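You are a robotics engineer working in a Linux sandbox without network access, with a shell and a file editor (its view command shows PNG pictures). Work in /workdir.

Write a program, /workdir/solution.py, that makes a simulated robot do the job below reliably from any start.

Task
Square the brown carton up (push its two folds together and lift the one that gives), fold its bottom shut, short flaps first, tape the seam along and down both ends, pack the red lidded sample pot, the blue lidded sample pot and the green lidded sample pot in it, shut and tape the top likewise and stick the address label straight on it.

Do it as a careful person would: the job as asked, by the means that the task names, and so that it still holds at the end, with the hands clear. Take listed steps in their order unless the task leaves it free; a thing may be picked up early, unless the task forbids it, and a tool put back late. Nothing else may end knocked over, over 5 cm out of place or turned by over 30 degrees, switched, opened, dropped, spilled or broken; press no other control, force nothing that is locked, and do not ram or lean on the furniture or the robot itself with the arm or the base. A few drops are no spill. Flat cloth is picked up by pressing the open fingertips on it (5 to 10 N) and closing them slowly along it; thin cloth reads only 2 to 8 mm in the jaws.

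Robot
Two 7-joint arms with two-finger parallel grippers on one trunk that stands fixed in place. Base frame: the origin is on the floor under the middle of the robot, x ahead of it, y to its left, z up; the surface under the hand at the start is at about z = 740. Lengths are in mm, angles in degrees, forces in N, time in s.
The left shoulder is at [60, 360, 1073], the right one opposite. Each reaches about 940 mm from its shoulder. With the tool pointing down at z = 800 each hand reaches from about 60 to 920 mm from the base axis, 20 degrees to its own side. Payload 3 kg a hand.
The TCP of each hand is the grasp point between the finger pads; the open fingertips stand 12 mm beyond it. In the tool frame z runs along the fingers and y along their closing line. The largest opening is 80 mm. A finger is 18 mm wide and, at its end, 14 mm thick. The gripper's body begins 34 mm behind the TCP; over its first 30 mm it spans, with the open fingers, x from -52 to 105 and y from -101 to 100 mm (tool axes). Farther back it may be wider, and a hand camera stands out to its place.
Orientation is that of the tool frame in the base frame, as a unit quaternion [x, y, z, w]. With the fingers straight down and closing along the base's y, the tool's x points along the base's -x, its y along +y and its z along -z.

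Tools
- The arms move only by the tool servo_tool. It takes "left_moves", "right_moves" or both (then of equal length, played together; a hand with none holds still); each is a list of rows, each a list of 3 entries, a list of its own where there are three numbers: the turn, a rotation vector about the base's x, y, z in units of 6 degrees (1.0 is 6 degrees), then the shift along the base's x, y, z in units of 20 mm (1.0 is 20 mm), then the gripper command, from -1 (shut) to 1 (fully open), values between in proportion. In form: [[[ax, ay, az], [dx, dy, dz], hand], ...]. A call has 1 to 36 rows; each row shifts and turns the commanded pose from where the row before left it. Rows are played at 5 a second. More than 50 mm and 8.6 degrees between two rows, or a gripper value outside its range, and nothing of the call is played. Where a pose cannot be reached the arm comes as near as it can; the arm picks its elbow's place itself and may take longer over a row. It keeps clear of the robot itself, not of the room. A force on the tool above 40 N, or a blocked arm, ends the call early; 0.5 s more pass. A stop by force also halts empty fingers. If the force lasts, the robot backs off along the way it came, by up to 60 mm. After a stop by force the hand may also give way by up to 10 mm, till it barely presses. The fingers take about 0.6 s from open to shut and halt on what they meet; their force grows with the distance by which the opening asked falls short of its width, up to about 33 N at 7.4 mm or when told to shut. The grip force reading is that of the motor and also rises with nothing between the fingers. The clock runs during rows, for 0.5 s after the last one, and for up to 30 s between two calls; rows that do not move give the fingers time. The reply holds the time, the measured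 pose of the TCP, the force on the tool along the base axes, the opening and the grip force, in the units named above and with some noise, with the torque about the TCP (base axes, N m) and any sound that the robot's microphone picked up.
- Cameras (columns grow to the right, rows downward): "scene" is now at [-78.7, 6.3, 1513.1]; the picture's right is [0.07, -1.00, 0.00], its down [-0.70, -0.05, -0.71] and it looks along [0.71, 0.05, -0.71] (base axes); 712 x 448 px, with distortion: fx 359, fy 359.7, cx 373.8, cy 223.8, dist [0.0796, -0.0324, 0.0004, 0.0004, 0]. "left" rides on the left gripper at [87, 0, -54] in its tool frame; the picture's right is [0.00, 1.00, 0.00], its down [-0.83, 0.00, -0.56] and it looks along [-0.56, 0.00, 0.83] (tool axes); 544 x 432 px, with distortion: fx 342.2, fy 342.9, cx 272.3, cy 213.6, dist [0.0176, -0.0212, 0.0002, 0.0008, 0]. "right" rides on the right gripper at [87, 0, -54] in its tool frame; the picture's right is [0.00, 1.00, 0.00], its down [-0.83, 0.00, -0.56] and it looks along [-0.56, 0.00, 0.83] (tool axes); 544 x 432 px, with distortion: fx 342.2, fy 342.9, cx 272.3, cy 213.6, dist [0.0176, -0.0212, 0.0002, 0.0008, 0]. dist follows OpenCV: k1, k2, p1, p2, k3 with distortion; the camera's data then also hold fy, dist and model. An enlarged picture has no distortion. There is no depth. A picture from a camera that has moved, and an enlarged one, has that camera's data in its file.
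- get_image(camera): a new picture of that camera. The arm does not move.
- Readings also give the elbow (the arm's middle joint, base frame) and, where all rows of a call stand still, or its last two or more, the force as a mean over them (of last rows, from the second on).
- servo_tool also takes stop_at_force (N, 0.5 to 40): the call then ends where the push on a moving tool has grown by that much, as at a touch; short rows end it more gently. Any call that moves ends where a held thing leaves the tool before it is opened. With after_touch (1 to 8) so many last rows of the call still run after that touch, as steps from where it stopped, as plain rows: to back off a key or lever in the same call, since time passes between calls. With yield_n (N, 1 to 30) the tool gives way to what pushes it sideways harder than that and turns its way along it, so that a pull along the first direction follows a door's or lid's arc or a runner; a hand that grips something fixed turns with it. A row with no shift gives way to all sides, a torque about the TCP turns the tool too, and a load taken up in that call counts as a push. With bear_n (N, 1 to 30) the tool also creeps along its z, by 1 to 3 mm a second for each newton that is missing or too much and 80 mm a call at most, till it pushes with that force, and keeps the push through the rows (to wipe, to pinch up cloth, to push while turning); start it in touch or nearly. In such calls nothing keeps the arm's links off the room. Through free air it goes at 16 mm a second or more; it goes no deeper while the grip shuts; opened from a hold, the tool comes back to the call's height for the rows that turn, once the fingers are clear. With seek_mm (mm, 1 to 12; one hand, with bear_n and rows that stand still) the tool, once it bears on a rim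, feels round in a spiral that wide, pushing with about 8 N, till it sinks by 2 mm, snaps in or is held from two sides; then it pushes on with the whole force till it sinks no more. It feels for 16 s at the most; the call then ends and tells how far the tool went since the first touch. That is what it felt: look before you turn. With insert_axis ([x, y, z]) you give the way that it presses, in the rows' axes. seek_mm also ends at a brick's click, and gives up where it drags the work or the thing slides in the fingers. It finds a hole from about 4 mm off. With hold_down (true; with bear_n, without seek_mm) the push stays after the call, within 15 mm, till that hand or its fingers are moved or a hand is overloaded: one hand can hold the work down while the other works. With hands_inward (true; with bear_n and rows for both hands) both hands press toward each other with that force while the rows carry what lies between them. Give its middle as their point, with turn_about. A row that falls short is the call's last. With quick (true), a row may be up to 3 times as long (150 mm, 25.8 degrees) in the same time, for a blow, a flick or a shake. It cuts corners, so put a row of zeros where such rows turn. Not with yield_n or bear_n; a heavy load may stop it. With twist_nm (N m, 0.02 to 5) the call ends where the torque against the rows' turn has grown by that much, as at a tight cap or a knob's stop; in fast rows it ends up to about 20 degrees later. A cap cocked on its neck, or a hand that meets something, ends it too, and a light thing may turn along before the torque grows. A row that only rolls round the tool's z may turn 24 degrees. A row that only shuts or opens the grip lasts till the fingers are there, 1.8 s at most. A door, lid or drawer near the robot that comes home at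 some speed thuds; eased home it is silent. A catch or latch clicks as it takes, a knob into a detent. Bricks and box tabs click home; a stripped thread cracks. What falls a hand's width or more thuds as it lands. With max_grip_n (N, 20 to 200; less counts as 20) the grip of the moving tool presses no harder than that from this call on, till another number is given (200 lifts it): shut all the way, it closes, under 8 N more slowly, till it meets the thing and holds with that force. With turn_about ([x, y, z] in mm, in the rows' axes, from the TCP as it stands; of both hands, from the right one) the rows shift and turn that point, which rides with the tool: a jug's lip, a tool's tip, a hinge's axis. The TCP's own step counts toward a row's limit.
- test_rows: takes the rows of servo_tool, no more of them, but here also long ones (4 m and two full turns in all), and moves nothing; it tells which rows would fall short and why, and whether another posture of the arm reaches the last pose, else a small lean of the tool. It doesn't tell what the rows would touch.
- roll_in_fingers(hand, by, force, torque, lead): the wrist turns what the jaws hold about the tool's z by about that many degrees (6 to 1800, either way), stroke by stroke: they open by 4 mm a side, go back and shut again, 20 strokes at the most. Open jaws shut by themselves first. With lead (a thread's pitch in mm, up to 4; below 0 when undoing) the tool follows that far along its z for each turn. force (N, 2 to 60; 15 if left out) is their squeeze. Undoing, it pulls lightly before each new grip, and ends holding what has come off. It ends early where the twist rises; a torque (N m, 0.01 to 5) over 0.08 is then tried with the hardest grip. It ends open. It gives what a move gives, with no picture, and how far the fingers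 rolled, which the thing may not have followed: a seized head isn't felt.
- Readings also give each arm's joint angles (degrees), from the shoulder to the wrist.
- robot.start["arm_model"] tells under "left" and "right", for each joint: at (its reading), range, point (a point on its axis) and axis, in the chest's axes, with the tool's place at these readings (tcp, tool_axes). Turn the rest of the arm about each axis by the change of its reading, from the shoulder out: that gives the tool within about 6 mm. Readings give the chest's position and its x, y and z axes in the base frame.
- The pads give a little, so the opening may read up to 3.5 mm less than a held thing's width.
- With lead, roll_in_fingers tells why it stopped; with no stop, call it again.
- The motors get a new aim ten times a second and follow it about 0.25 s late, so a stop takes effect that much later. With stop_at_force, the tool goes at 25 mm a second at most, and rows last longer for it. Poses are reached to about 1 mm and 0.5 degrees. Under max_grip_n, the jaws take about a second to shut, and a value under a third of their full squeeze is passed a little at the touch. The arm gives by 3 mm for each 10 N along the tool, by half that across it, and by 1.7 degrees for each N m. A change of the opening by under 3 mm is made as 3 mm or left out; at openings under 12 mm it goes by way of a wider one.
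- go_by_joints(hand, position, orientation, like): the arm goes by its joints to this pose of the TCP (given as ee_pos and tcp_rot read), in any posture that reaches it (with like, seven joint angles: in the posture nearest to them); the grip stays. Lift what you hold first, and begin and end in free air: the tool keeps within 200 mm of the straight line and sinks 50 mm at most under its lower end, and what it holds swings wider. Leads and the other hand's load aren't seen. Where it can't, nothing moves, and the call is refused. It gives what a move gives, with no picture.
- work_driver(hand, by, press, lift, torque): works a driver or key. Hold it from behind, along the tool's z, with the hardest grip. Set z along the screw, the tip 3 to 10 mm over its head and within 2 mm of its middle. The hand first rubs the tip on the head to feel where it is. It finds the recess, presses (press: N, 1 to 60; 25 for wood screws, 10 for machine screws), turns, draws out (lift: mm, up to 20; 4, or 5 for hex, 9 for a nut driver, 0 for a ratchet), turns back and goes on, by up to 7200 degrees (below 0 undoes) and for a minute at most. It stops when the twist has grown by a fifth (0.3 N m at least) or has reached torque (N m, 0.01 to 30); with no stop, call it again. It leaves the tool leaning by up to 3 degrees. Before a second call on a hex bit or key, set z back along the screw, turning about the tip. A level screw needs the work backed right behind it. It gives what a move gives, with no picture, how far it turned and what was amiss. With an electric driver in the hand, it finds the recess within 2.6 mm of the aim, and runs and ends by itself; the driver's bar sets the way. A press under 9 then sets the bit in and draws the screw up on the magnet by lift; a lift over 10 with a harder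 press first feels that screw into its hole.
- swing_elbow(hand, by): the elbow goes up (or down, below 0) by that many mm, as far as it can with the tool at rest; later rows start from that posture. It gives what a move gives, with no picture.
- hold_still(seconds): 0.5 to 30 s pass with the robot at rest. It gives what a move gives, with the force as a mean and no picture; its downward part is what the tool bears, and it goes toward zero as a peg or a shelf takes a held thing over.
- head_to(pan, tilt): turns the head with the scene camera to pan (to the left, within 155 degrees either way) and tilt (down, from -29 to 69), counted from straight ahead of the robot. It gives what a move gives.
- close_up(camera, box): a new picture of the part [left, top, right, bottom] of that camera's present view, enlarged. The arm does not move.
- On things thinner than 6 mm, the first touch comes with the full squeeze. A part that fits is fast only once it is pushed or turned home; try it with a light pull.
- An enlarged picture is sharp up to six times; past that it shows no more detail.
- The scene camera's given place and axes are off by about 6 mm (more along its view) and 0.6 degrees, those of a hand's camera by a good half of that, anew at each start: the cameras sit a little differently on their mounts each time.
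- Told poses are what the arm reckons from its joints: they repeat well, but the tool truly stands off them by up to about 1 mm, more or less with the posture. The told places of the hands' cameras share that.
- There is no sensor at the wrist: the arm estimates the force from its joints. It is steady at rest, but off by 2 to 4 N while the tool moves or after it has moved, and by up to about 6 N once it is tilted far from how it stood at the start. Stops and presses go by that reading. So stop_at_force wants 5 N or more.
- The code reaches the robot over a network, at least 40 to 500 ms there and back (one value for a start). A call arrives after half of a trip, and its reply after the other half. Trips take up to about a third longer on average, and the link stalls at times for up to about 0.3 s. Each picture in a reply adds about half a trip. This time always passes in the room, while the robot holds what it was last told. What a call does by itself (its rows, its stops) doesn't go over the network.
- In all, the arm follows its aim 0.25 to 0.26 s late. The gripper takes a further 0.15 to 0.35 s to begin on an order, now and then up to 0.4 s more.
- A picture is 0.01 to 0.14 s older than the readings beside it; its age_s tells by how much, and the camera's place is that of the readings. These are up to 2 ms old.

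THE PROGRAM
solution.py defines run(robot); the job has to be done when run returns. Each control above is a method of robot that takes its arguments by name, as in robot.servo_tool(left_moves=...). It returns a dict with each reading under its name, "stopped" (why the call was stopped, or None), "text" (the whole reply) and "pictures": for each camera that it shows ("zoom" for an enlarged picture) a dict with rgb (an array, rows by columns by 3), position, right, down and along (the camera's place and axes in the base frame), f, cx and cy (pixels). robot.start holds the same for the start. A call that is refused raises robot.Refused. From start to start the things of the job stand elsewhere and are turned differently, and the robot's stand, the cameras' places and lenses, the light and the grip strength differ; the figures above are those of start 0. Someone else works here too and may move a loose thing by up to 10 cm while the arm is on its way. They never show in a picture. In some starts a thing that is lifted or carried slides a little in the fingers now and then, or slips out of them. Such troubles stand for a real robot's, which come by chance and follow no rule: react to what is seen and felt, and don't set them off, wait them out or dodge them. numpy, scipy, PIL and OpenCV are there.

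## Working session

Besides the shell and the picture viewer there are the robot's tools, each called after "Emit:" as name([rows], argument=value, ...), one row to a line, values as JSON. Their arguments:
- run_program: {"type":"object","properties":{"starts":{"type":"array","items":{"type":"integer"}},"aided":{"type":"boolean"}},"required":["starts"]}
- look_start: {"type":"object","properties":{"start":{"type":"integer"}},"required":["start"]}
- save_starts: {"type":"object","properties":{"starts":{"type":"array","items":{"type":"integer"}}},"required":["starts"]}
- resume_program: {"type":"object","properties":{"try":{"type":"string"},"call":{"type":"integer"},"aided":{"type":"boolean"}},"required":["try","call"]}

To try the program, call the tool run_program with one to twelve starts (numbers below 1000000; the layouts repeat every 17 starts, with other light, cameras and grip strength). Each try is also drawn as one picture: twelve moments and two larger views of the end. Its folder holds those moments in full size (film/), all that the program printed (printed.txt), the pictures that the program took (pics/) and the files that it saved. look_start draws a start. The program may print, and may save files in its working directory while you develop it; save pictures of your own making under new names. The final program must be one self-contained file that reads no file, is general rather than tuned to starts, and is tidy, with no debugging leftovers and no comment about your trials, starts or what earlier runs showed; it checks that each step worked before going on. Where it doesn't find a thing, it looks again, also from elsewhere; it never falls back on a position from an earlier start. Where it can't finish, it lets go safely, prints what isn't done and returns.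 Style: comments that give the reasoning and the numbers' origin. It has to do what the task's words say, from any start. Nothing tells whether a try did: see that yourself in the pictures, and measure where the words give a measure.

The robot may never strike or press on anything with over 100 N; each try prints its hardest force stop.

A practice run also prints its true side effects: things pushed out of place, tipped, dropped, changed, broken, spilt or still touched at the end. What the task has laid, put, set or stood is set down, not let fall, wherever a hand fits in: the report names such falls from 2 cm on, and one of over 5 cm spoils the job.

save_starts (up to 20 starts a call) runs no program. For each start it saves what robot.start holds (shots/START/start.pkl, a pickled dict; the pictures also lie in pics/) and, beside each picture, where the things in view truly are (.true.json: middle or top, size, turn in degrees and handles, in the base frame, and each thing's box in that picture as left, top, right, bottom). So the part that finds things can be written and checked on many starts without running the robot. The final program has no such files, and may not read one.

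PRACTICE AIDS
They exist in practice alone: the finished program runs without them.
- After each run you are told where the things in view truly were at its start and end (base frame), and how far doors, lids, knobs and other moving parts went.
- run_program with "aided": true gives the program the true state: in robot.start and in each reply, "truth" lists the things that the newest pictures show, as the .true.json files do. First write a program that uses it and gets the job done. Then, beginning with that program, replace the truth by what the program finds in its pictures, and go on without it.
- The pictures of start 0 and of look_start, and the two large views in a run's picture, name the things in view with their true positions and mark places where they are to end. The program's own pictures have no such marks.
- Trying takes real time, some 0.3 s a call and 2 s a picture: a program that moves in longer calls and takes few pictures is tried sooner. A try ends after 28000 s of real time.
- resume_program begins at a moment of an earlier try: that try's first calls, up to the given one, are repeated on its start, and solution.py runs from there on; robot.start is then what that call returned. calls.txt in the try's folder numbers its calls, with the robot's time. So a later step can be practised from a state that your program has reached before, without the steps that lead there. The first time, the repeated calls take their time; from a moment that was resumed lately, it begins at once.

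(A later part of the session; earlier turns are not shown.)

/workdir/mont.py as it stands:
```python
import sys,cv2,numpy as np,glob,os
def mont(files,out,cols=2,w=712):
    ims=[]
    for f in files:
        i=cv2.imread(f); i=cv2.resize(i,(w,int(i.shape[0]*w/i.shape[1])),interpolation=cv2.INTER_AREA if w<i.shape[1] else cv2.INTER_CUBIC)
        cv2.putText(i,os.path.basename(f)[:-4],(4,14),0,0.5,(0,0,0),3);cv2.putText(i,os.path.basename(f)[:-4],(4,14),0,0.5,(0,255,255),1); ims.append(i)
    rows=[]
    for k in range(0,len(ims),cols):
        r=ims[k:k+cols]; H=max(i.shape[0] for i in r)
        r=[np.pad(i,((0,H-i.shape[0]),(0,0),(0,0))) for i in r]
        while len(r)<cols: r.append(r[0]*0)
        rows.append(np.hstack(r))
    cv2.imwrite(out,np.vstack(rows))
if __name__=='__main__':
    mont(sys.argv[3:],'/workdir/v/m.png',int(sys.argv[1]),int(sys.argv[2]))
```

View /workdir/runs/147_start129/film.png

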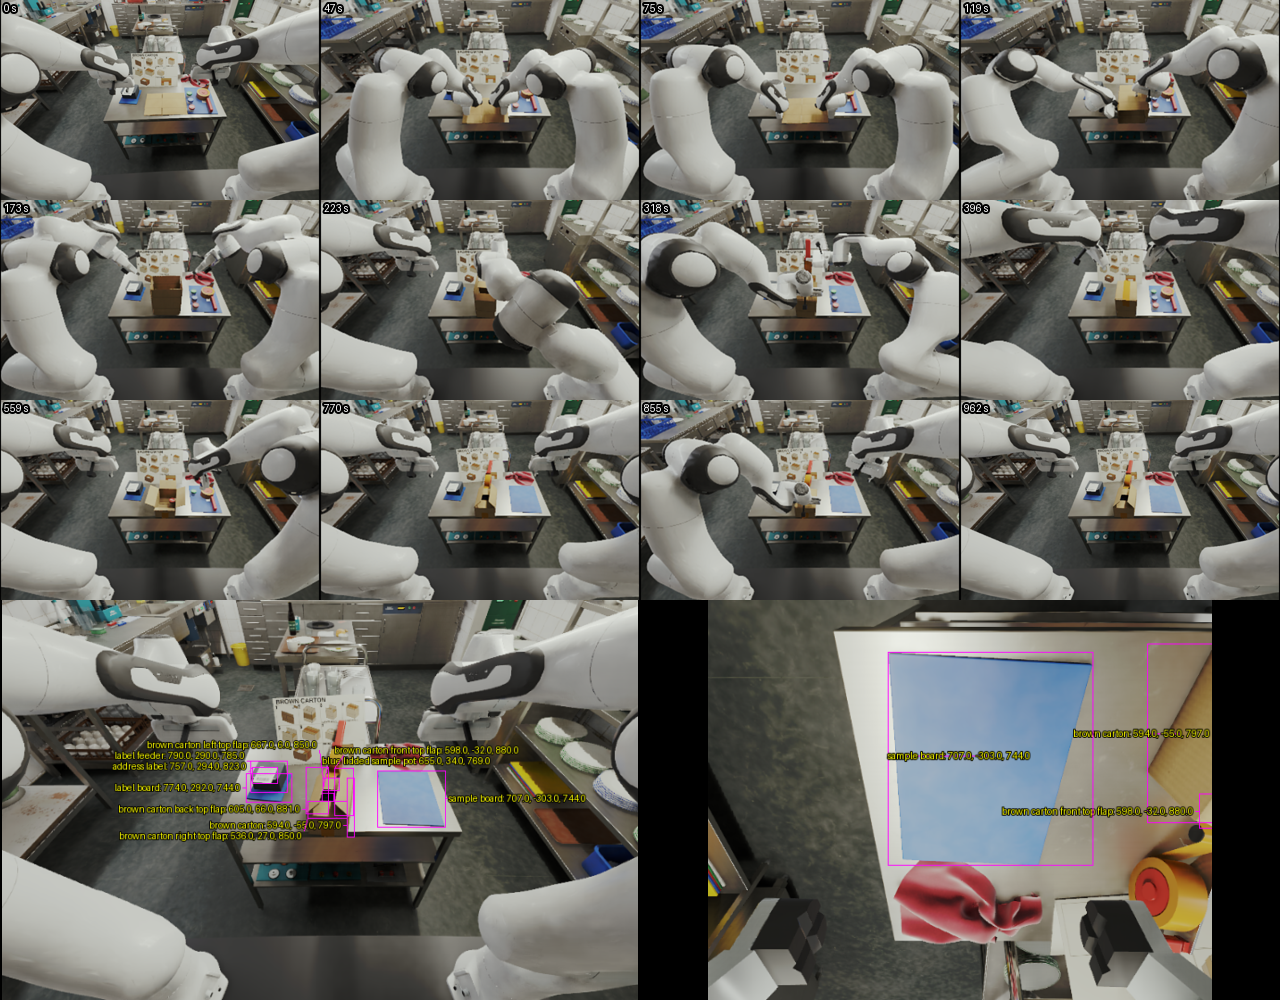

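View /workdir/v/m1.png

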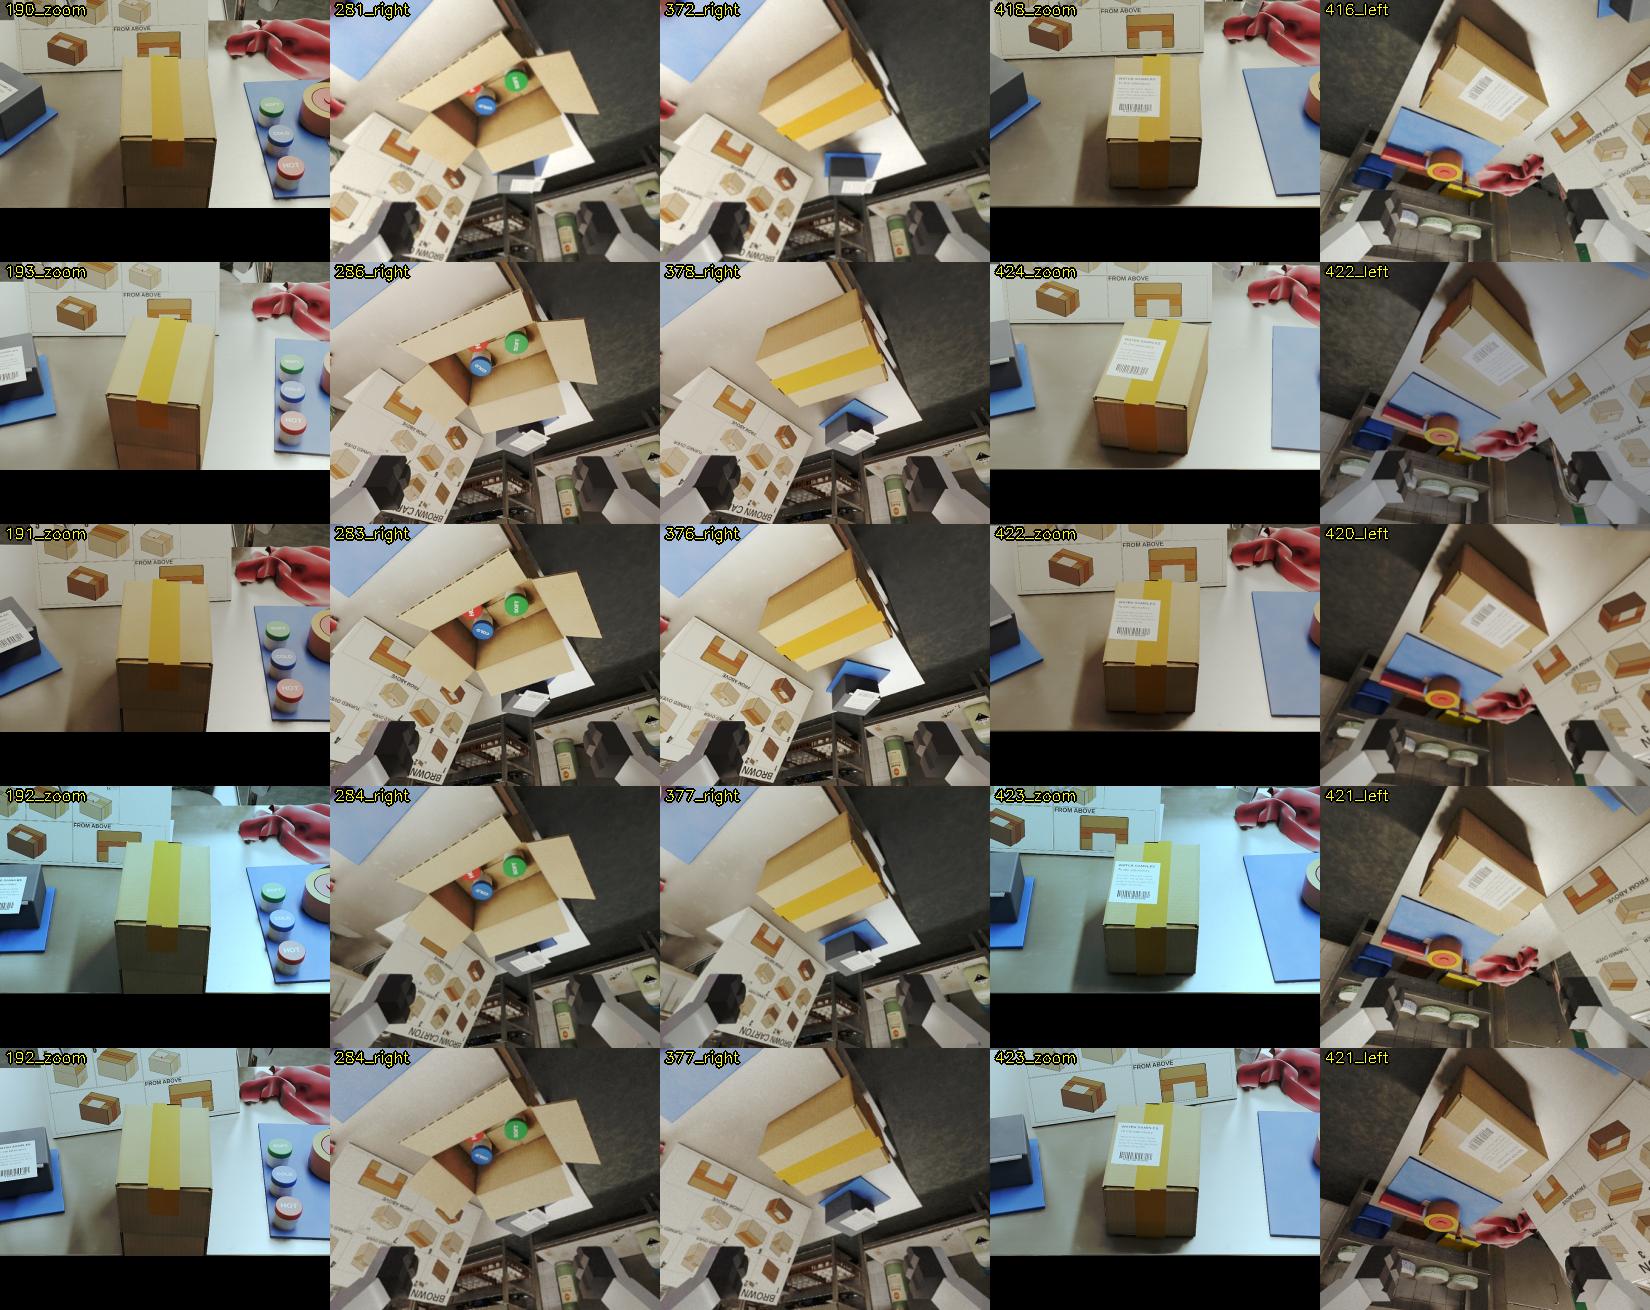

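View /workdir/v/m2.png

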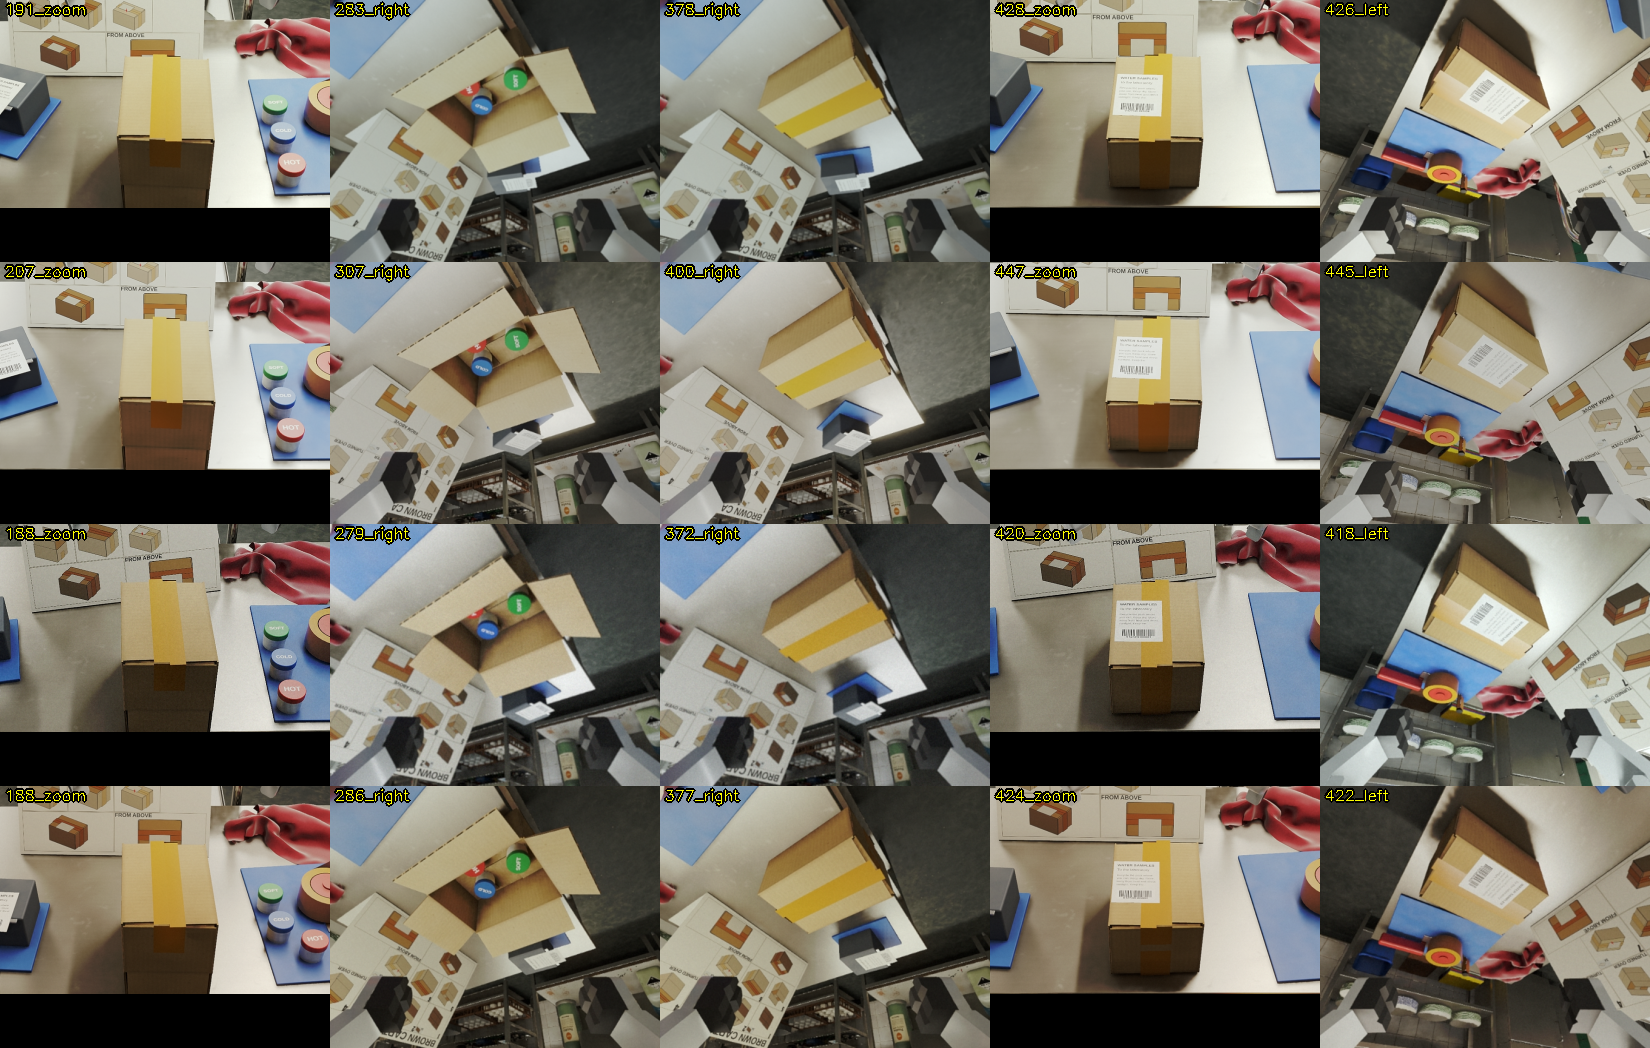

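```bash
cd /workdir && sed -n 285,336p runs/147_start129/calls.txt | cut -c1-220; ls runs/147_start129 runs/147_start129/pics | tail -60; grep -n "def " solution.py | sed -n 95,200p
```

```text
285 704.2 s servo_tool
286 705.6 s servo_tool
287 709.7 s servo_tool
288 711.7 s servo_tool
289 713.1 s servo_tool
290 715.3 s servo_tool
291 715.6 s get_image
292 716.1 s close_up
293 718.6 s servo_tool
294 718.9 s get_image
295 728.4 s servo_tool
296 730.7 s go_by_joints
297 732.8 s servo_tool
298 733.1 s get_image
299 735.2 s servo_tool
300 735.5 s get_image
301 738.2 s servo_tool
302 740.1 s servo_tool
303 744.3 s servo_tool
304 746.7 s servo_tool
305 751.5 s servo_tool
306 751.8 s close_up
307 756.5 s servo_tool
308 757.5 s servo_tool
309 759.6 s servo_tool
310 761.7 s servo_tool
311 763.9 s servo_tool
312 770.0 s servo_tool
313 773.1 s servo_tool
314 773.5 s get_image
315 774.0 s get_image
316 774.5 s close_up
317 790.3 s servo_tool
318 791.6 s servo_tool
319 794.6 s servo_tool
320 795.6 s servo_tool
321 797.7 s servo_tool
322 800.1 s servo_tool
323 800.5 s get_image
324 801.0 s close_up
325 803.6 s servo_tool
326 803.9 s get_image
327 811.3 s servo_tool
328 812.8 s servo_tool
329 816.8 s servo_tool
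330 818.9 s servo_tool
331 820.3 s servo_tool
332 822.5 s servo_tool
333 822.9 s get_image
334 823.4 s close_up
335 825.9 s servo_tool
336 826.2 s get_image
381_right.json
381_right.png
382_zoom.json
382_zoom.png
384_right.json
384_right.png
387_right.json
387_right.png
391_right.json
391_right.png
392_zoom.json
392_zoom.png
394_right.json
394_right.png
395_zoom.json
395_zoom.png
397_right.json
397_right.png
398_zoom.json
398_zoom.png
401_right.json
401_right.png
402_zoom.json
402_zoom.png
405_left.json
405_left.png
406_right.json
406_right.png
407_zoom.json
407_zoom.png
414_left.json
414_left.png
415_zoom.json
415_zoom.png
417_left.json
417_left.png
425_right.json
425_right.png
426_zoom.json
426_zoom.png
428_right.json
428_right.png
431_right.json
431_right.png
434_right.json
434_right.png
435_zoom.json
435_zoom.png
437_right.json
437_right.png
438_zoom.json
438_zoom.png
441_right.json
441_right.png
442_zoom.json
442_zoom.png
444_right.json
444_right.png
445_zoom.json
445_zoom.png
917:    def park(self, *hands):
934:    def look(self, expected, hands=tuple(SIDE), flaps=()):
956:    def others(self, thing):
960:    def seek(self, thing, hand):
977:    def approach(self, hand, thing, poses, posture=None):
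1001:    def pick(self, name, grip_of, heights):
1021:    def put_back(self, name, grip, lift):
1032:    def top_frame(self):
1037:    def survey(self):
1043:        def everywhere(guess, views):
1082:    def board_edge(self):
1089:    def square(self):
1098:    def slide_flat(self):
1103:        def press(side, part, height):
1109:        def bear_down():
1123:    def push_folds(self):
1129:        def slide(angle):
1132:        def force(angle):
1136:        def squeeze(angle):
1139:        def left(angle, off=0.0, up=0.0):
1147:        def right(angle, off=0.0, up=0.0):
1153:        def push():
1156:        def sweep(angles, loose=False):
1183:    def overfold(self):
1190:        def slide(angle):
1193:        def backstop(angle, off=0.0, up=0.0):
1201:        def corner(angle, press, off=0.0):
1210:        def press(angle):
1213:        def let_back():
1246:    def tumble(self, start, goal, half, offset, pitch, lift, sag=0.0):
1251:        def clamp(side, part, out, up=0.0, across=0.0):
1259:        def set_down():
1273:    def stand_up(self):
1283:    def turn_lengthwise(self):
1289:        def hold(part, gap, up=0.0):
1306:    def turn_over(self):
1326:    def fold_bottom_ends(self):
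1332:        def pose(side, inward, z):
1345:    def end_pose(frame, side, length, z, gap, lean):
1349:    def splay(self):
1355:        def long(side, angle, off=0.0, up=0.0):
1361:        def short(side, length, z):
1379:    def fold_top_ends(self):
1384:        def pose(side, length, z, lean=12):
1389:        def rim(side, angle, off=0.0, up=0.0):
1406:    def long_flap(self, side, angle, along, off=0.0, up=0.0):
1417:    def shut_together(self):
1421:        def pose(side, angle, off=0.0, up=0.0):
1430:    def shut_in_turn(self):
1434:        def keep(z, y=-48):
1437:        def flap(side, angle, off=0.0, up=0.0):
1451:    def hold_seam(self, along):
1455:        def pose(y, z, gap):
1468:    def hold_side(self):
1472:        def pose(off, z):
1481:    def seal(self):
1496:    def tape(self):
1513:    def gun_pose(self, x, z, lean, frame=None):
1519:    def pick_gun(self):
1520:        def grip_of(gun):
1529:    def fetch_gun(self):
1540:    def inspect_gun(self):
1552:    def return_gun(self):
1558:    def tidy_gun(self):
1565:    def lay_strip(self, halfway):
1573:        def roll(*points, step=5):
1612:    def pack(self):
1623:    def pots_inside(self):
1633:    def pot_grip(self, pot):
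1649:    def take_pot(self, name):
1659:    def right_pot(self, pot):
1673:    def pack_pot(self, colour):
1680:        def back_on_board():
1702:    def dab(self, x, y, z):
1706:    def lay_label(self):
1711:        def pinch(frame, x, y, z, gap, dip=42):
1716:        def poses(feeder):
1721:        def lay(x, z, gap=0):
1724:        def back_on_feeder():
1758:    def press_label(self):
1771:    def push_back(self):
1775:        def pose(x, z):
1786:def run(robot):
```

```bash
cd /workdir && sed -n 1481,1610p solution.py; ls runs/147_start129/pics | grep png | sed -n '/^3[3-6]/p' | tr '\n' ' '; ls runs/147_start129/film
```

```text
    def seal(self):
        """Shuts the long flaps and tapes them. They hold if both edges of the strip are seen to lie level,
        since a flap that sprang open would take its edge up with it."""
        if not self.strip_laid:
            self.hold_seam(self.shut_in_turn() if self.carton.right < -20 else self.shut_together())
            self.tape()
        self.strip_laid = False
        carton = self.carton = replace(self.look(replace(self.carton, **ALL_SHUT)), **ALL_SHUT)
        seam = Tape(carton.x, carton.y, carton.yaw, CREASE_Z[carton.rests_on] + CARD / 2)
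        strip = self.eyes.find([seam], self.eyes.take(SIDE, carton.middle()), 0, 6)
        require(strip, 'the tape does not hold the flaps')
        aside = max(abs(seam.frame().local(strip.frame().point(end, 0, 0))[1]) for end in (-HALF_L, HALF_L))
        require(aside < TAPE_ASIDE, 'the tape lies beside the seam')
        print(f'The tape lies within {aside:.0f} mm of the seam.')

    def tape(self):
        """Tapes the seam while the left hand holds the carton, a second time if the first strip is in doubt."""
        arms, hold = self.arms, self.arms.aim['left']
        self.fetch_gun()
        arms.move(left=hold, right=self.gun_pose(115, 40, -10))
        arms.nudge('left', -np.clip((16 - arms.force('left')[2]) / STIFFNESS, 0, 4) * Z)
        require(arms.force('left')[2] > 10, 'the left hand does not hold the carton against the pull of the tape')
        for halfway in (self.hold_side, lambda: None):
            self.strip_laid = self.lay_strip(halfway)
            if self.inspect_gun() < TAPE_ASIDE and self.strip_laid:
                break
        else:
            raise Failed('the tape does not run along the seam from wall to wall in one piece')
        self.return_gun()
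        arms.nudge('left', vec(0, 20, 40), step=15)
        self.park()

    def gun_pose(self, x, z, lean, frame=None):
        """The roller's axle at x and z from the middle of the seam, the handle leaning toward the robot."""
        frame = frame or self.top_frame()
        gun = frame.R @ rot(-Y, lean) @ np.column_stack([-Z, X, -Y])
        return self.gun.correct(Pose(frame.point(x, 0, z + CARD / 2) - gun @ ROLLER, gun @ DOWN))

    def pick_gun(self):
        def grip_of(gun):
            rest = gun.frame(gun.foot + HANDLE_HEIGHT - 2)
            return Pose(rest.point(GUN_GRIP, 0, 0), rest.R @ DOWN, 44)

        self.park('right')
        # The head's weight twists the grip with 0.3 N m, nearly all that weak jaws hold: no jerk on top of it.
        self.pick('tape gun', grip_of, np.r_[np.cumsum(steps(4, 20, 2)), 170])
        return grip_of(self.homes['tape gun'])

    def fetch_gun(self):
        for _ in range(3):
            grip = self.pick_gun()
            self.gun, self.release = Held(0, 0, 0, self.loose['tape gun'], grip), self.return_gun
            self.arms.move(right=Pose(vec(650, grip.p[1] + 60, self.gun_pose(0, 40, 0).p[2])), step=20)
            self.inspect_gun()
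            if max(-self.gun.x, self.gun.y) < 10:       # else the pads are too far back, or half off the handle
                return
            self.return_gun()
        raise Failed('the tape gun does not stay in the fingers')

    def inspect_gun(self):
        """Held upright and to the right of the scene camera, where the hand does not hide it, the gun shows
        how it sits in the fingers. Returns how far its roller has slid across the seam since the last time."""
        aside = Frame((STATION_X, -145, self.top_frame().origin[2]), 0)
        self.arms.move(right=self.gun_pose(115, 40, -10, aside), step=20)
        before = replace(self.gun, hand=self.arms.aim['right'])
        views = self.eyes.take((), before.hand.p, 260)
        seen = self.eyes.in_hand(before, views, range(-66, 7, 6), range(-6, 25, 6))
        require(seen, 'the tape gun sits badly in the hand')
        self.gun, roller = seen, DOWN.T @ ROLLER
        return abs((seen.place_of(roller) - before.place_of(roller)) @ self.top_frame().R[:, 1])

    def return_gun(self):
        arms, high = self.arms, self.gun_pose(0, 70, 0).p[2]
        x, y, z = arms.aim['right'].p
        arms.move(right=[Pose(vec(x, y, max(z, high))), Pose(vec(min(x, 620), self.carton.y - 200, high))])
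        self.put_back('tape gun', self.gun.correct(self.gun.grip), 250)

    def tidy_gun(self):
        """Brings the gun to its place if it has slipped out on the way back there."""
        if 'tape gun' in self.homes:
            self.put_back('tape gun', self.pick_gun(), 170)
            self.park()
            require('tape gun' not in self.homes, 'the tape gun has slipped out again')

    def lay_strip(self, halfway):
        """Rolls one strip up the far wall, along the seam and down the near wall, and pulls it off there.
        Returns whether it was heard to run off the roll (a rip every 30 mm) all the way and to part only then.

        The roller touches a wall with its axle at x = 116 and the top at z = 12.5; the tape takes from about
        5 N on. It ends about 8 mm short of the walls' middle, to keep off the tails of the other seam."""
        arms, tail = self.arms, -42

        def roll(*points, step=5):
            arms.sounds.clear()
            arms.move(right=[self.gun_pose(*point) for point in points], step=step, turn=4)
            return set(arms.sounds)

        # A push across the gun pries weak jaws open before the tape takes. It still grows as they are pried
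        # further, so it deepens till the tape is heard. That needs a moment at rest, and the roller sinks by
        # a fifth of the way that the gun gives.
        roll((126, 30, -5), (126, tail, -5), step=20)
        free_force, free_torque = arms.force('right')[2], arms.torque('right')[1]
        x, far = 108, set()
        for z, deeper in ((tail, 24), (tail + 14, 12), (tail + 28, 6)):
            for x in range(x, x - deeper - 1, -6):
                if roll(*[(x, z + (112 - x) / 5, -5)] * 3):
                    break
            far.update(arms.sounds)
            require(far, 'the tape does not take on the far wall')
        # The jaws cannot force the roller over an edge, so it goes round through the air and draws the tape
        # after it. Held back at the far edge it would twist the wrist by -0.8 N m, against +0.4 on the top.
        top = roll((125, -10, -5), (124, 10, -15), (113, 19, -15), (101, 19, -15), (99, 8, -15), (87, 8, -15))
        require(arms.torque('right')[1] > free_torque - 0.2, 'the tape gun is caught at the far edge')
        # The push on the top, meant to be 9 N, tells better than a picture how far the gun juts from the hand.
        missing = 9 - (arms.force('right')[2] - free_force)
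        self.gun = replace(self.gun, x=self.gun.x + np.clip(missing / STIFFNESS, -4, 4))
        top |= roll((87, 8, -15), (30, 8, -10))
        halfway()
        top |= roll((-50, 8, 0), (-90, 8, 0), (-100, 9, 0))
        # On the near wall the gun lies level and pushes lengthwise: a push across it would add to the
        # leverage of its own weight and pry weak jaws open.
        top |= roll((-112, 13, 0), *np.linspace((-122, 6, 20), (-124, -10, 86), 12), step=10)
        for x in (-110, -107, -104):
            near = roll((-122, -10, 86), (x, -10, 86), (x, tail, 86))
            if near:
                break
        roll((-130, tail, 60), (-140, -26, 40), (-150, -10, 20), (-140, 50, 0), (-110, 70, 0), step=10)
        return far == top == near == {'rip'}

    # ---- pots
336_right.png 337_zoom.png 339_right.png 344_right.png 346_right.png 352_zoom.png 361_left.png 362_right.png 363_zoom.png 00_0s.png
01_47s.png
02_75s.png
03_119s.png
04_173s.png
05_223s.png
06_318s.png
07_396s.png
08_559s.png
09_770s.png
10_855s.png
11_962s.png
```

```bash
cd /workdir && sed -n 120,335p solution.py
```

```text
        return Pose(self.point(*at) - R @ vec(x, y, TIP), R, gap)


def shifted(pose, by):
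    return pose._replace(p=pose.p + by)


# -------------------------------------------------------------------------------------------- arms

class Arms:
    """Moves the hands through waypoints and keeps track of what they were last told."""

    def __init__(self, robot):
        self.robot = robot
        self.read = robot.start
        self.sounds = []
        self.aim = {hand: Pose(self.place(hand), self.attitude(hand), 80.0) for hand in SIDE}

    def place(self, hand):
        return np.array(self.read[hand + '_ee_pos'], float)

    def attitude(self, hand):
        return Rotation.from_quat(self.read[hand + '_tcp_rot']).as_matrix()

    def force(self, hand):
        return np.array(self.read[hand + '_force'], float)

    def torque(self, hand):
        return np.array(self.read[hand + '_wrist_torque'], float)

    def gap(self, hand):
        return self.read[hand + '_finger_gap']

    def call(self, tool, **arguments):
        self.read = getattr(self.robot, tool)(**arguments)
        for line in self.read['text'].split('\n'):
            if line.startswith('heard:'):
                self.sounds += [sound.strip() for sound in line[6:].split(',')]
        return self.read

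    def adopt(self, hand):
        """Takes the measured pose for the commanded one, as the robot does after a stop."""
        self.aim[hand] = Pose(self.place(hand), self.attitude(hand), self.aim[hand].gap)

    def reached(self, hand, pose, first, last):
        """How far the hand has come on a path: the value for which pose(value) is nearest to it."""
        return min(steps(first, last, 1), key=lambda value: np.linalg.norm(pose(value).p - self.place(hand)))

    def go_by_joints(self, hand, pose, like):
        """Takes the hand through free air to a pose, in the posture nearest to the given joint angles."""
        reply = self.call('go_by_joints', hand=hand, position=pose.p.tolist(), like=list(like),
                          orientation=Rotation.from_matrix(pose.R).as_quat().tolist())
        self.aim[hand] = pose._replace(gap=self.aim[hand].gap)
        if np.linalg.norm(self.place(hand) - pose.p) > 2.5:
            self.adopt(hand)
        require(not reply['stopped'], reply['stopped'])

    def unwind(self, hand, limit):
        """Near the shoulder, the arm's first and third joints wind up against each other till one of
        them is at its end. Past the limit they are turned back, which needs free air round the hand."""
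        joints = self.read[hand + '_joint angles']
        if max(abs(joints[0]), abs(joints[2])) > limit:
            self.go_by_joints(hand, self.aim[hand], [0, 0, 0, joints[3], 0, 60, joints[6]])

    def move(self, step=40, turn=8, may_stop=False, **arguments):
        """Plays left= and/or right= (a Pose or a list of them) in rows of at most step mm and turn
        degrees. Returns whether the robot stopped early, which is an error unless may_stop is set."""
        paths = {hand: arguments.pop(hand) for hand in SIDE if hand in arguments}
        paths = {hand: [path] if isinstance(path, Pose) else path for hand, path in paths.items()}
        aim, rows = dict(self.aim), {hand: [] for hand in paths}
        for index in range(max(map(len, paths.values()))):
            goals = {}
            for hand, path in paths.items():
                given = path[index] if index < len(path) else Pose()
                goals[hand] = Pose(*(old if new is None else new for old, new in zip(aim[hand], given)))
            count = max(self._rows_needed(aim[hand], goals[hand], step, turn) for hand in paths)
            for hand in paths:
                rows[hand] += self._rows(aim[hand], goals[hand], count)
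            aim.update(goals)
        for first in range(0, max(map(len, rows.values())), 36):
            batch = {hand + '_moves': rows[hand][first:first + 36] for hand in paths}
            reply = self.call('servo_tool', **batch, **arguments)
            short = 'short by' in reply['text']
            if reply['stopped'] or short:
                self.aim = aim
                for hand in SIDE if reply['stopped'] else paths:      # a stop also slackens the other hand
                    self.adopt(hand)
                if not reply['stopped']:
                    raise OutOfReach('a pose was out of reach')
                require(may_stop, reply['stopped'])
                return True
        self.aim = aim
        return False

    def both(self, pose, values, **arguments):
        """Moves both hands through pose(side, value) for each of the values."""
        paths = {hand: [pose(side, *np.atleast_1d(value)) for value in values] for hand, side in SIDE.items()}
        return self.move(**paths, **arguments)

    def nudge(self, hand, by, **arguments):
        return self.move(**{hand: shifted(self.aim[hand], by)}, **arguments)

    @staticmethod
    def _rows_needed(start, goal, step, turn):
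        angle = np.linalg.norm(turn_of(goal.R @ DOWN.T) - turn_of(start.R @ DOWN.T))
        return max(1, int(np.ceil(max(np.linalg.norm(goal.p - start.p) / step, angle / turn) - 1e-6)))

    @staticmethod
    def _rows(start, goal, count):
        # Attitudes are blended as turns away from DOWN, so the wrist always rolls through the middle
        # of its range and never the other way round into its stop.
        turns = np.linspace(turn_of(start.R @ DOWN.T), turn_of(goal.R @ DOWN.T), count + 1)
        attitudes = Rotation.from_rotvec(np.radians(turns))
        turns = np.degrees((attitudes[1:] * attitudes[:-1].inv()).as_rotvec())
        shift = (goal.p - start.p) / count
        return [[(turn / 6).tolist(), (shift / 20).tolist(), goal.gap / 40 - 1] for turn in turns]


# ------------------------------------------------------------------------------------------ shapes
# The sizes of the things are those that fit their pictures; only their places change from job to job.

# A box or, if round, a cylinder about its third axis. The axes are half extents, as columns.
Solid = namedtuple('Solid', 'centre axes colour round', defaults=(None, False))


def block(frame, centre, size, colour=None, round=False):
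    return Solid(frame.point(*centre), frame.R * vec(*size) / 2, colour, round)


def rod(start, end, radius):
    along = (end - start) / 2
    across = unit(np.cross(along, vec(1, 1, 0.1)))
    return Solid(start + along, np.column_stack([across * radius, np.cross(unit(along), across) * radius, along]),
                 round=True)


@dataclass
class Thing:
    """Something that stands on the table. Its freedoms are the fields that pictures have to tell, and it
    counts as seen if it reaches the least fitness in one of them (see fitness(): about 1 at best)."""
    x: float
    y: float
    yaw: float = 0.0

    freedoms = ('x', 'y', 'yaw')
    least = 0.7

    def frame(self, z=TABLE):
        return Frame((self.x, self.y, z), self.yaw)

    def apart(self, other):
        """How far it lies from the other, counting a degree as a millimetre."""
        return np.linalg.norm([self.x - other.x, self.y - other.y, self.yaw - other.yaw])


class Board(Thing):
    """The blue board under the pots and the tape gun."""

    name = 'board'

    def solids(self):
        return [block(self.frame(), (0, 0, 4), (320, 230, 8), 'blue')]

    def bears(self, thing):
        x, y, _ = self.frame().local(thing.frame().origin)
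        return abs(x) < 160 and abs(y) < 115


@dataclass
class Label(Thing):
    """The address label, heading from its bar code to its first line."""
    z: float = FEEDER_TOP

    name = 'label'

    def solids(self):
        return [block(self.frame(self.z), (0, 0, 0), (LABEL_LENGTH, LABEL_WIDTH, 0.2), 'white')]


@dataclass
class Tape(Thing):
    """A strip of tape, as far as it lies on the seam."""
    z: float = TABLE

    name = 'tape'
    freedoms = ('y', 'yaw')
    least = 0.53        # brown on brown, so only its edges count: one of them alone reaches about 0.35

    def solids(self):
        return [block(self.frame(self.z), (0, 0, 0), (LENGTH + 2 * CARD, TAPE_WIDTH, 0.2))]


class Feeder(Thing):
    """The label's feeder on its board, placed by the label that juts out of it."""

    name = 'label feeder'

    def label(self):
        return Label(self.x, self.y, self.yaw)

    def solids(self):
        frame = self.frame(BOARD_TOP)
        return self.label().solids() + [block(frame, (37, 0, 37), (108, 117, 74)),
                                        block(frame, (16.5, 0, -4), (179, 150, 8), 'blue')]


@dataclass
class Gun(Thing):
    """The tape gun lying on its side, heading from its handle to its head: handle, roll and hub."""
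    foot: float = BOARD_TOP

    name = 'tape gun'
    least = 0.57        # from near by, part of it is outside the picture
    width = 21.8        # of the handle

    def solids(self):
```

```bash
cd /workdir && sed -n 828,1035p solution.py
```

```text
PARK = {'left': Pose(vec(560, 380, 1080), DOWN, 80.0), 'right': Pose(vec(560, -330, 1080), DOWN, 80.0)}

# Postures (joint angles): at rest with the elbow up, and the left arm with its elbow out to the side.
AT_REST = (0, -8, 0, 127, 0, 62, 0)
ELBOW_OUT = (-70, 65, 68, 130, -115, 35, -10)

# Where the work is done, ahead of the robot: near enough for the gun to reach round the far end, and so
# near the table's edge that the hands stay clear of the leaflet behind and can get low at the near end.
SQUARING_X, STATION_X, FINAL_X = 575.0, 605.0, 660.0

# Places (x, y) in the carton, then heading and tilt of the pot as it is set down and the lean of the
# fingers on it: chosen so that the wide gripper clears the walls, the open flaps and the earlier pots.
POT_SLOTS = {'red': (42, -38, -17.5, -22, 20), 'blue': (47, 22, 33.5, -21, 14), 'green': (-48, 0, -28, 17, 19)}
POT_GRIP = POT_HEIGHT + TIP - 10.5        # the TCP over the pot's foot: the fingertips reach 10.5 mm down the lid
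CARTON_FLOOR, CARRY_Z = TABLE + 7.5, 980.0

# The gun is held this far ahead of the middle of its handle: as near to its weight as the roll lets the fingers.
GUN_GRIP = 62.0
ROLLER = vec(234.8 - GUN_GRIP, -33.1, 2.5)        # from there, in the gun's axes
TAPE_ASIDE = TAPE_WIDTH / 4                       # at most: half of what the tape should lap over each flap

# The leaflet shows the label beside the middle of the top; this far aside, it ends 5 mm inside the edge.
LABEL_ASIDE = 30.0

ALL_SHUT = dict.fromkeys(FLAPS, SHUT)


def view_pose(target, heading, tilt, distance):
    """The pose whose camera looks at the target along a heading, tilt degrees off the vertical. The part
    of the picture that the fingers leave free is centred 27 degrees off the tool's axis."""
    R = rot(Z, heading) @ rot(Y, 27 - tilt) @ DOWN
    return Pose(target - R @ (CAMERA_AT + distance * vec(-sind(27), 0, cosd(27))), R, 80.0)


class Job:
    """Every step starts from what was last seen and ends with a check, so a failed one can be done again."""

    def __init__(self, robot):
        self.arms = Arms(robot)
        self.eyes = Eyes(self.arms)
        self.carton = self.expected = self.board = self.feeder = None
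        self.loose = {}             # the gun and the pots that are not packed yet, by name
        self.homes = {}             # where those lay that have been taken and not put back
        self.gun = None             # how the tape gun sits in the right hand
        self.strip_laid = False     # a whole strip lies on the seam and waits to be checked
        self.station = None         # where the squared carton is worked on
        self.release = None         # how to put down what the hands carry just now

    def plan(self):
        return [('find the things', self.survey),
                ('square the carton', self.square),
                ('stand the carton bottom up', self.stand_up),
                ('fold the short bottom flaps', self.fold_bottom_ends),
                ('turn the seam toward the robot', self.turn_lengthwise),
                ('shut and tape the bottom', self.seal),
                ('put the tape gun by', self.tidy_gun),
                ('turn the carton over', self.turn_over),
                ('open the top flaps', self.splay),
                ('pack the pots', self.pack),
                ('fold the short top flaps', self.fold_top_ends),
                ('shut and tape the top', self.seal),
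                ('lay the label on', self.lay_label),
                ('press the label down', self.press_label),
                ('push the carton back from the edge', self.push_back),
                ('leave the tape gun in its place', self.tidy_gun)]

    def attempt(self, step, tries=3):
        for left in reversed(range(tries)):
            try:
                return step()
            except (Failed, self.arms.robot.Refused) as trouble:
                self.let_go()
                require(left, trouble)
                print(f'Trying again: {trouble}.')
                if self.station:
                    self.look(self.expected, flaps=FLAPS * 2)       # twice, as each flap hides parts of the others

    def let_go(self):
        """Puts down what is carried and takes both hands clear. A stop on the way does not hinder the rest."""
        release, self.release = self.release, None
        for action in filter(None, (release, self.park)):
            for _ in range(2):
                with suppress(Failed, self.arms.robot.Refused):
                    action()
                    break

    # ---- getting about and looking

    def park(self, *hands):
        """Takes hands up and out to their own sides, and only there turns them back."""
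        arms, hands = self.arms, hands or tuple(SIDE)
        paths = {}
        for hand in hands:
            p = arms.aim[hand].p
            up = vec(min(p[0], 720), p[1] + 30 * SIDE[hand], max(p[2], 1050))
            out = vec(PARK[hand].p[0], (up[1] + PARK[hand].p[1]) / 2, max(up[2], 1080))
            paths[hand] = [Pose(up), Pose(out), PARK[hand]]
        try:
            arms.move(**paths)
        except OutOfReach:      # the hands are up by now, but a wrist has wound itself up
            for hand in hands:
                arms.go_by_joints(hand, PARK[hand], AT_REST)
        for hand in hands:
            arms.unwind(hand, 30)

    def look(self, expected, hands=tuple(SIDE), flaps=()):
        """Finds the carton, either as expected or still as it was, and the named flaps at any angle."""
        eyes, target, views = self.eyes, expected.middle(), []
        self.expected = expected
        for heading, tilt in ((55, 40), (105, 38), (75, 50)):
            self.arms.move(**{hand: view_pose(target, -heading * SIDE[hand], tilt, 410) for hand in hands})
            views += eyes.take(hands, None if views else target)
            if len(views) < 3:      # one hand has to look from two sides to tell a shift from a shear
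                continue
            guesses = [expected, self.carton]
            if expected.rests_on == 'side':     # the folds may have sprung back to any angle
                guesses += [replace(expected, shear=shear) for shear in (8.0, 16.0, 25.0, 45.0, 57.0, 70.0)]
            carton = eyes.find(guesses, views) or eyes.find(guesses, views, 144, 48)
            if carton:
                for name in reversed(flaps) if carton.rests_on in CREASE_Z else ():     # the long ones hide the short
                    carton = replace(carton, **{name: flap_angle(carton, name, views)})
                (self.carton,), _ = eyes.refine([carton], views, learn=len(hands) == 2)
                for hand in hands if len(hands) == 2 else ():
                    self.arms.unwind(hand, 40)
                return self.carton
        raise Failed('the carton is not to be seen')

    def others(self, thing):
        return [solid for other in (self.carton, *self.loose.values()) if other.name != thing.name
                for solid in other.solids()]

    def seek(self, thing, hand):
        """Finds a thing that is not where it was: it may have been moved by 100 mm, or have dropped."""
        eyes, target, others, fallen = self.eyes, thing.frame(BOARD_TOP + 30).origin, self.others(thing), None
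        if isinstance(thing, Pot):
            thing, *fallen = (replace(thing, tilt=tilt) for tilt in (UPRIGHT, ON_SIDE, ON_LID))
        self.park(hand)
        for heading, tilt, reach, turn in ((0, 15, 168, 48), (60, 25, 168, 48), (-40, 25, 168, 48), (0, 25, 288, 180)):
            self.arms.move(**{hand: view_pose(target, -heading * SIDE[hand], tilt, 400)})
            views = eyes.take([hand], target, reach + 132)
            seen = eyes.find([thing], views, reach, turn, others)
            if not seen and fallen:
                seen = eyes.find(fallen, views, reach, 180, others)
            if seen:
                foot = BOARD_TOP if self.board.bears(seen) else TABLE
                return seen if isinstance(seen, Feeder) else replace(seen, foot=foot)
        raise Failed(f'the {thing.name} is not to be seen')

    def approach(self, hand, thing, poses, posture=None):
        """Takes the hand along poses(thing) and looks from each, since someone may move the thing while
        the arm is on its way. It is measured from all but the last, which is too near to show it whole.
        If a posture is given, the arm takes it up in the free air over the last pose."""
        false_alarm = False
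        for _ in range(4):
            *far, _ = poses(thing)
            for stage in range(len(far)):
                self.arms.move(**{hand: poses(thing)[stage]})
                seen = self.eyes.find([thing], self.eyes.take([hand]), fixed=self.others(thing))
                if not seen:
                    break
                thing = seen
            else:
                last = poses(thing)[-1]
                if posture:
                    self.arms.go_by_joints(hand, shifted(last, 140 * Z), posture)
                self.arms.move(**{hand: last}, step=25)
                if false_alarm or self.eyes.still_there(thing, self.eyes.take([hand]), self.others(thing)):
                    return thing
            thing = self.seek(thing, hand)
            false_alarm = seen and seen.apart(thing) < UNMOVED      # the last view was too poor to go by
        raise Failed(f'the {thing.name} does not stay in its place')

    def pick(self, name, grip_of, heights):
        """Lifts the gun or a pot through those heights with the right hand, again if it slips out. Returns
        the thing as it was taken, and keeps in mind where it lay at first, since it belongs there."""
        arms = self.arms
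        for _ in range(4):
            thing = self.loose[name] = self.approach(
                'right', self.loose[name], lambda thing: [shifted(grip_of(thing), up * Z) for up in (130, 38)])
            grip, home = grip_of(thing), self.homes.setdefault(name, thing)
            stopped = (arms.move(right=grip, step=5, stop_at_force=15, may_stop=True)
                       or arms.move(right=Pose(gap=0), may_stop=True))
            if not stopped and abs(arms.gap('right') - thing.width) < 3:
                arms.move(right=[Pose(grip.p + up * Z) for up in heights], step=20, may_stop=True)
                if abs(arms.gap('right') - thing.width) < 3:
                    self.loose[name] = home
                    return thing
            print(f'Trying again: the {name} is not in the hand.')
            arms.move(right=Pose(gap=grip.gap))
            arms.move(right=Pose(grip.p + heights[-1] * Z))
        raise Failed(f'the {name} cannot be picked up')

    def put_back(self, name, grip, lift):
        """Sets what the right hand carries down where it was taken, by touch."""
        arms, held = self.arms, grip._replace(gap=None)
        self.release = None
        if arms.gap('right') > 10:      # else it has slipped out on the way
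            arms.move(right=[shifted(held, lift * Z), shifted(held, 30 * Z)])
            arms.move(right=shifted(held, -5 * Z), step=4, stop_at_force=6, may_stop=True)
            arms.move(right=Pose(gap=grip.gap))
            self.homes.pop(name, None)
            arms.move(right=shifted(grip, 150 * Z), step=20)

    def top_frame(self):
        """Level with the upper long creases, x ahead and y to the left along the carton's sides."""
        carton = self.carton
        return Frame((carton.x, carton.y, CREASE_Z[carton.rests_on]), nearest(carton.yaw, 0, 90))
```

```bash
cd /workdir && python3 -c "
from mont import mont
d='runs/147_start129/pics/'
mont([d+x+'.png' for x in ('346_right','352_zoom','361_left','362_right','363_zoom')]+['runs/147_start129/film/09_770s.png'],'v/m.png',3,620)"; head -c 1500 runs/147_start129/calls.txt; ls runs/147_start129
```

```text
1 1.2 s head_to
2 3.2 s servo_tool
3 3.6 s get_image
4 4.2 s get_image
5 4.7 s get_image
6 5.3 s close_up
7 14.6 s servo_tool
8 14.9 s get_image
9 15.4 s get_image
10 17.9 s servo_tool
11 18.2 s get_image
12 18.8 s get_image
13 21.7 s servo_tool
14 22.1 s get_image
15 22.6 s get_image
16 28.6 s close_up
17 40.1 s servo_tool
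18 42.0 s servo_tool
19 42.3 s get_image
20 42.9 s get_image
21 43.4 s close_up
22 47.4 s servo_tool
23 49.6 s servo_tool
24 54.3 s servo_tool
25 54.6 s get_image
26 55.1 s get_image
27 55.7 s close_up
28 61.0 s go_by_joints
29 63.3 s go_by_joints
30 69.2 s servo_tool
31 71.6 s servo_tool
32 73.7 s servo_tool
33 74.9 s servo_tool
34 76.0 s servo_tool
35 81.8 s servo_tool
36 85.7 s servo_tool
37 89.1 s servo_tool
38 90.6 s servo_tool
39 92.6 s servo_tool
40 97.3 s servo_tool
41 97.6 s get_image
42 98.1 s get_image
43 98.7 s close_up
44 106.5 s go_by_joints
45 108.6 s go_by_joints
46 111.0 s servo_tool
47 113.2 s servo_tool
48 114.9 s servo_tool
49 119.3 s servo_tool
50 121.0 s servo_tool
51 122.6 s servo_tool
52 123.8 s servo_tool
53 126.9 s servo_tool
54 130.7 s servo_tool
55 135.4 s servo_tool
56 139.2 s servo_tool
57 141.1 s servo_tool
58 142.5 s servo_tool
59 144.9 s servo_tool
60 145.3 s get_image
61 145.8 s get_image
62 146.3 s close_up
63 154.1 s go_by_joints
64 159.0 s servo_tool
65 160.8 s servo_tool
66 163.2 s servo_tool
67 168.9 s servo_tool
68 171.3 s servo_tool
69 173.4 s servo_tool
70 178.6 s servo_tool
71 178.9 s get_image
72 179.5 s get_imagcalls.txt
film
film.png
pics
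printed.txt
solution.py
```

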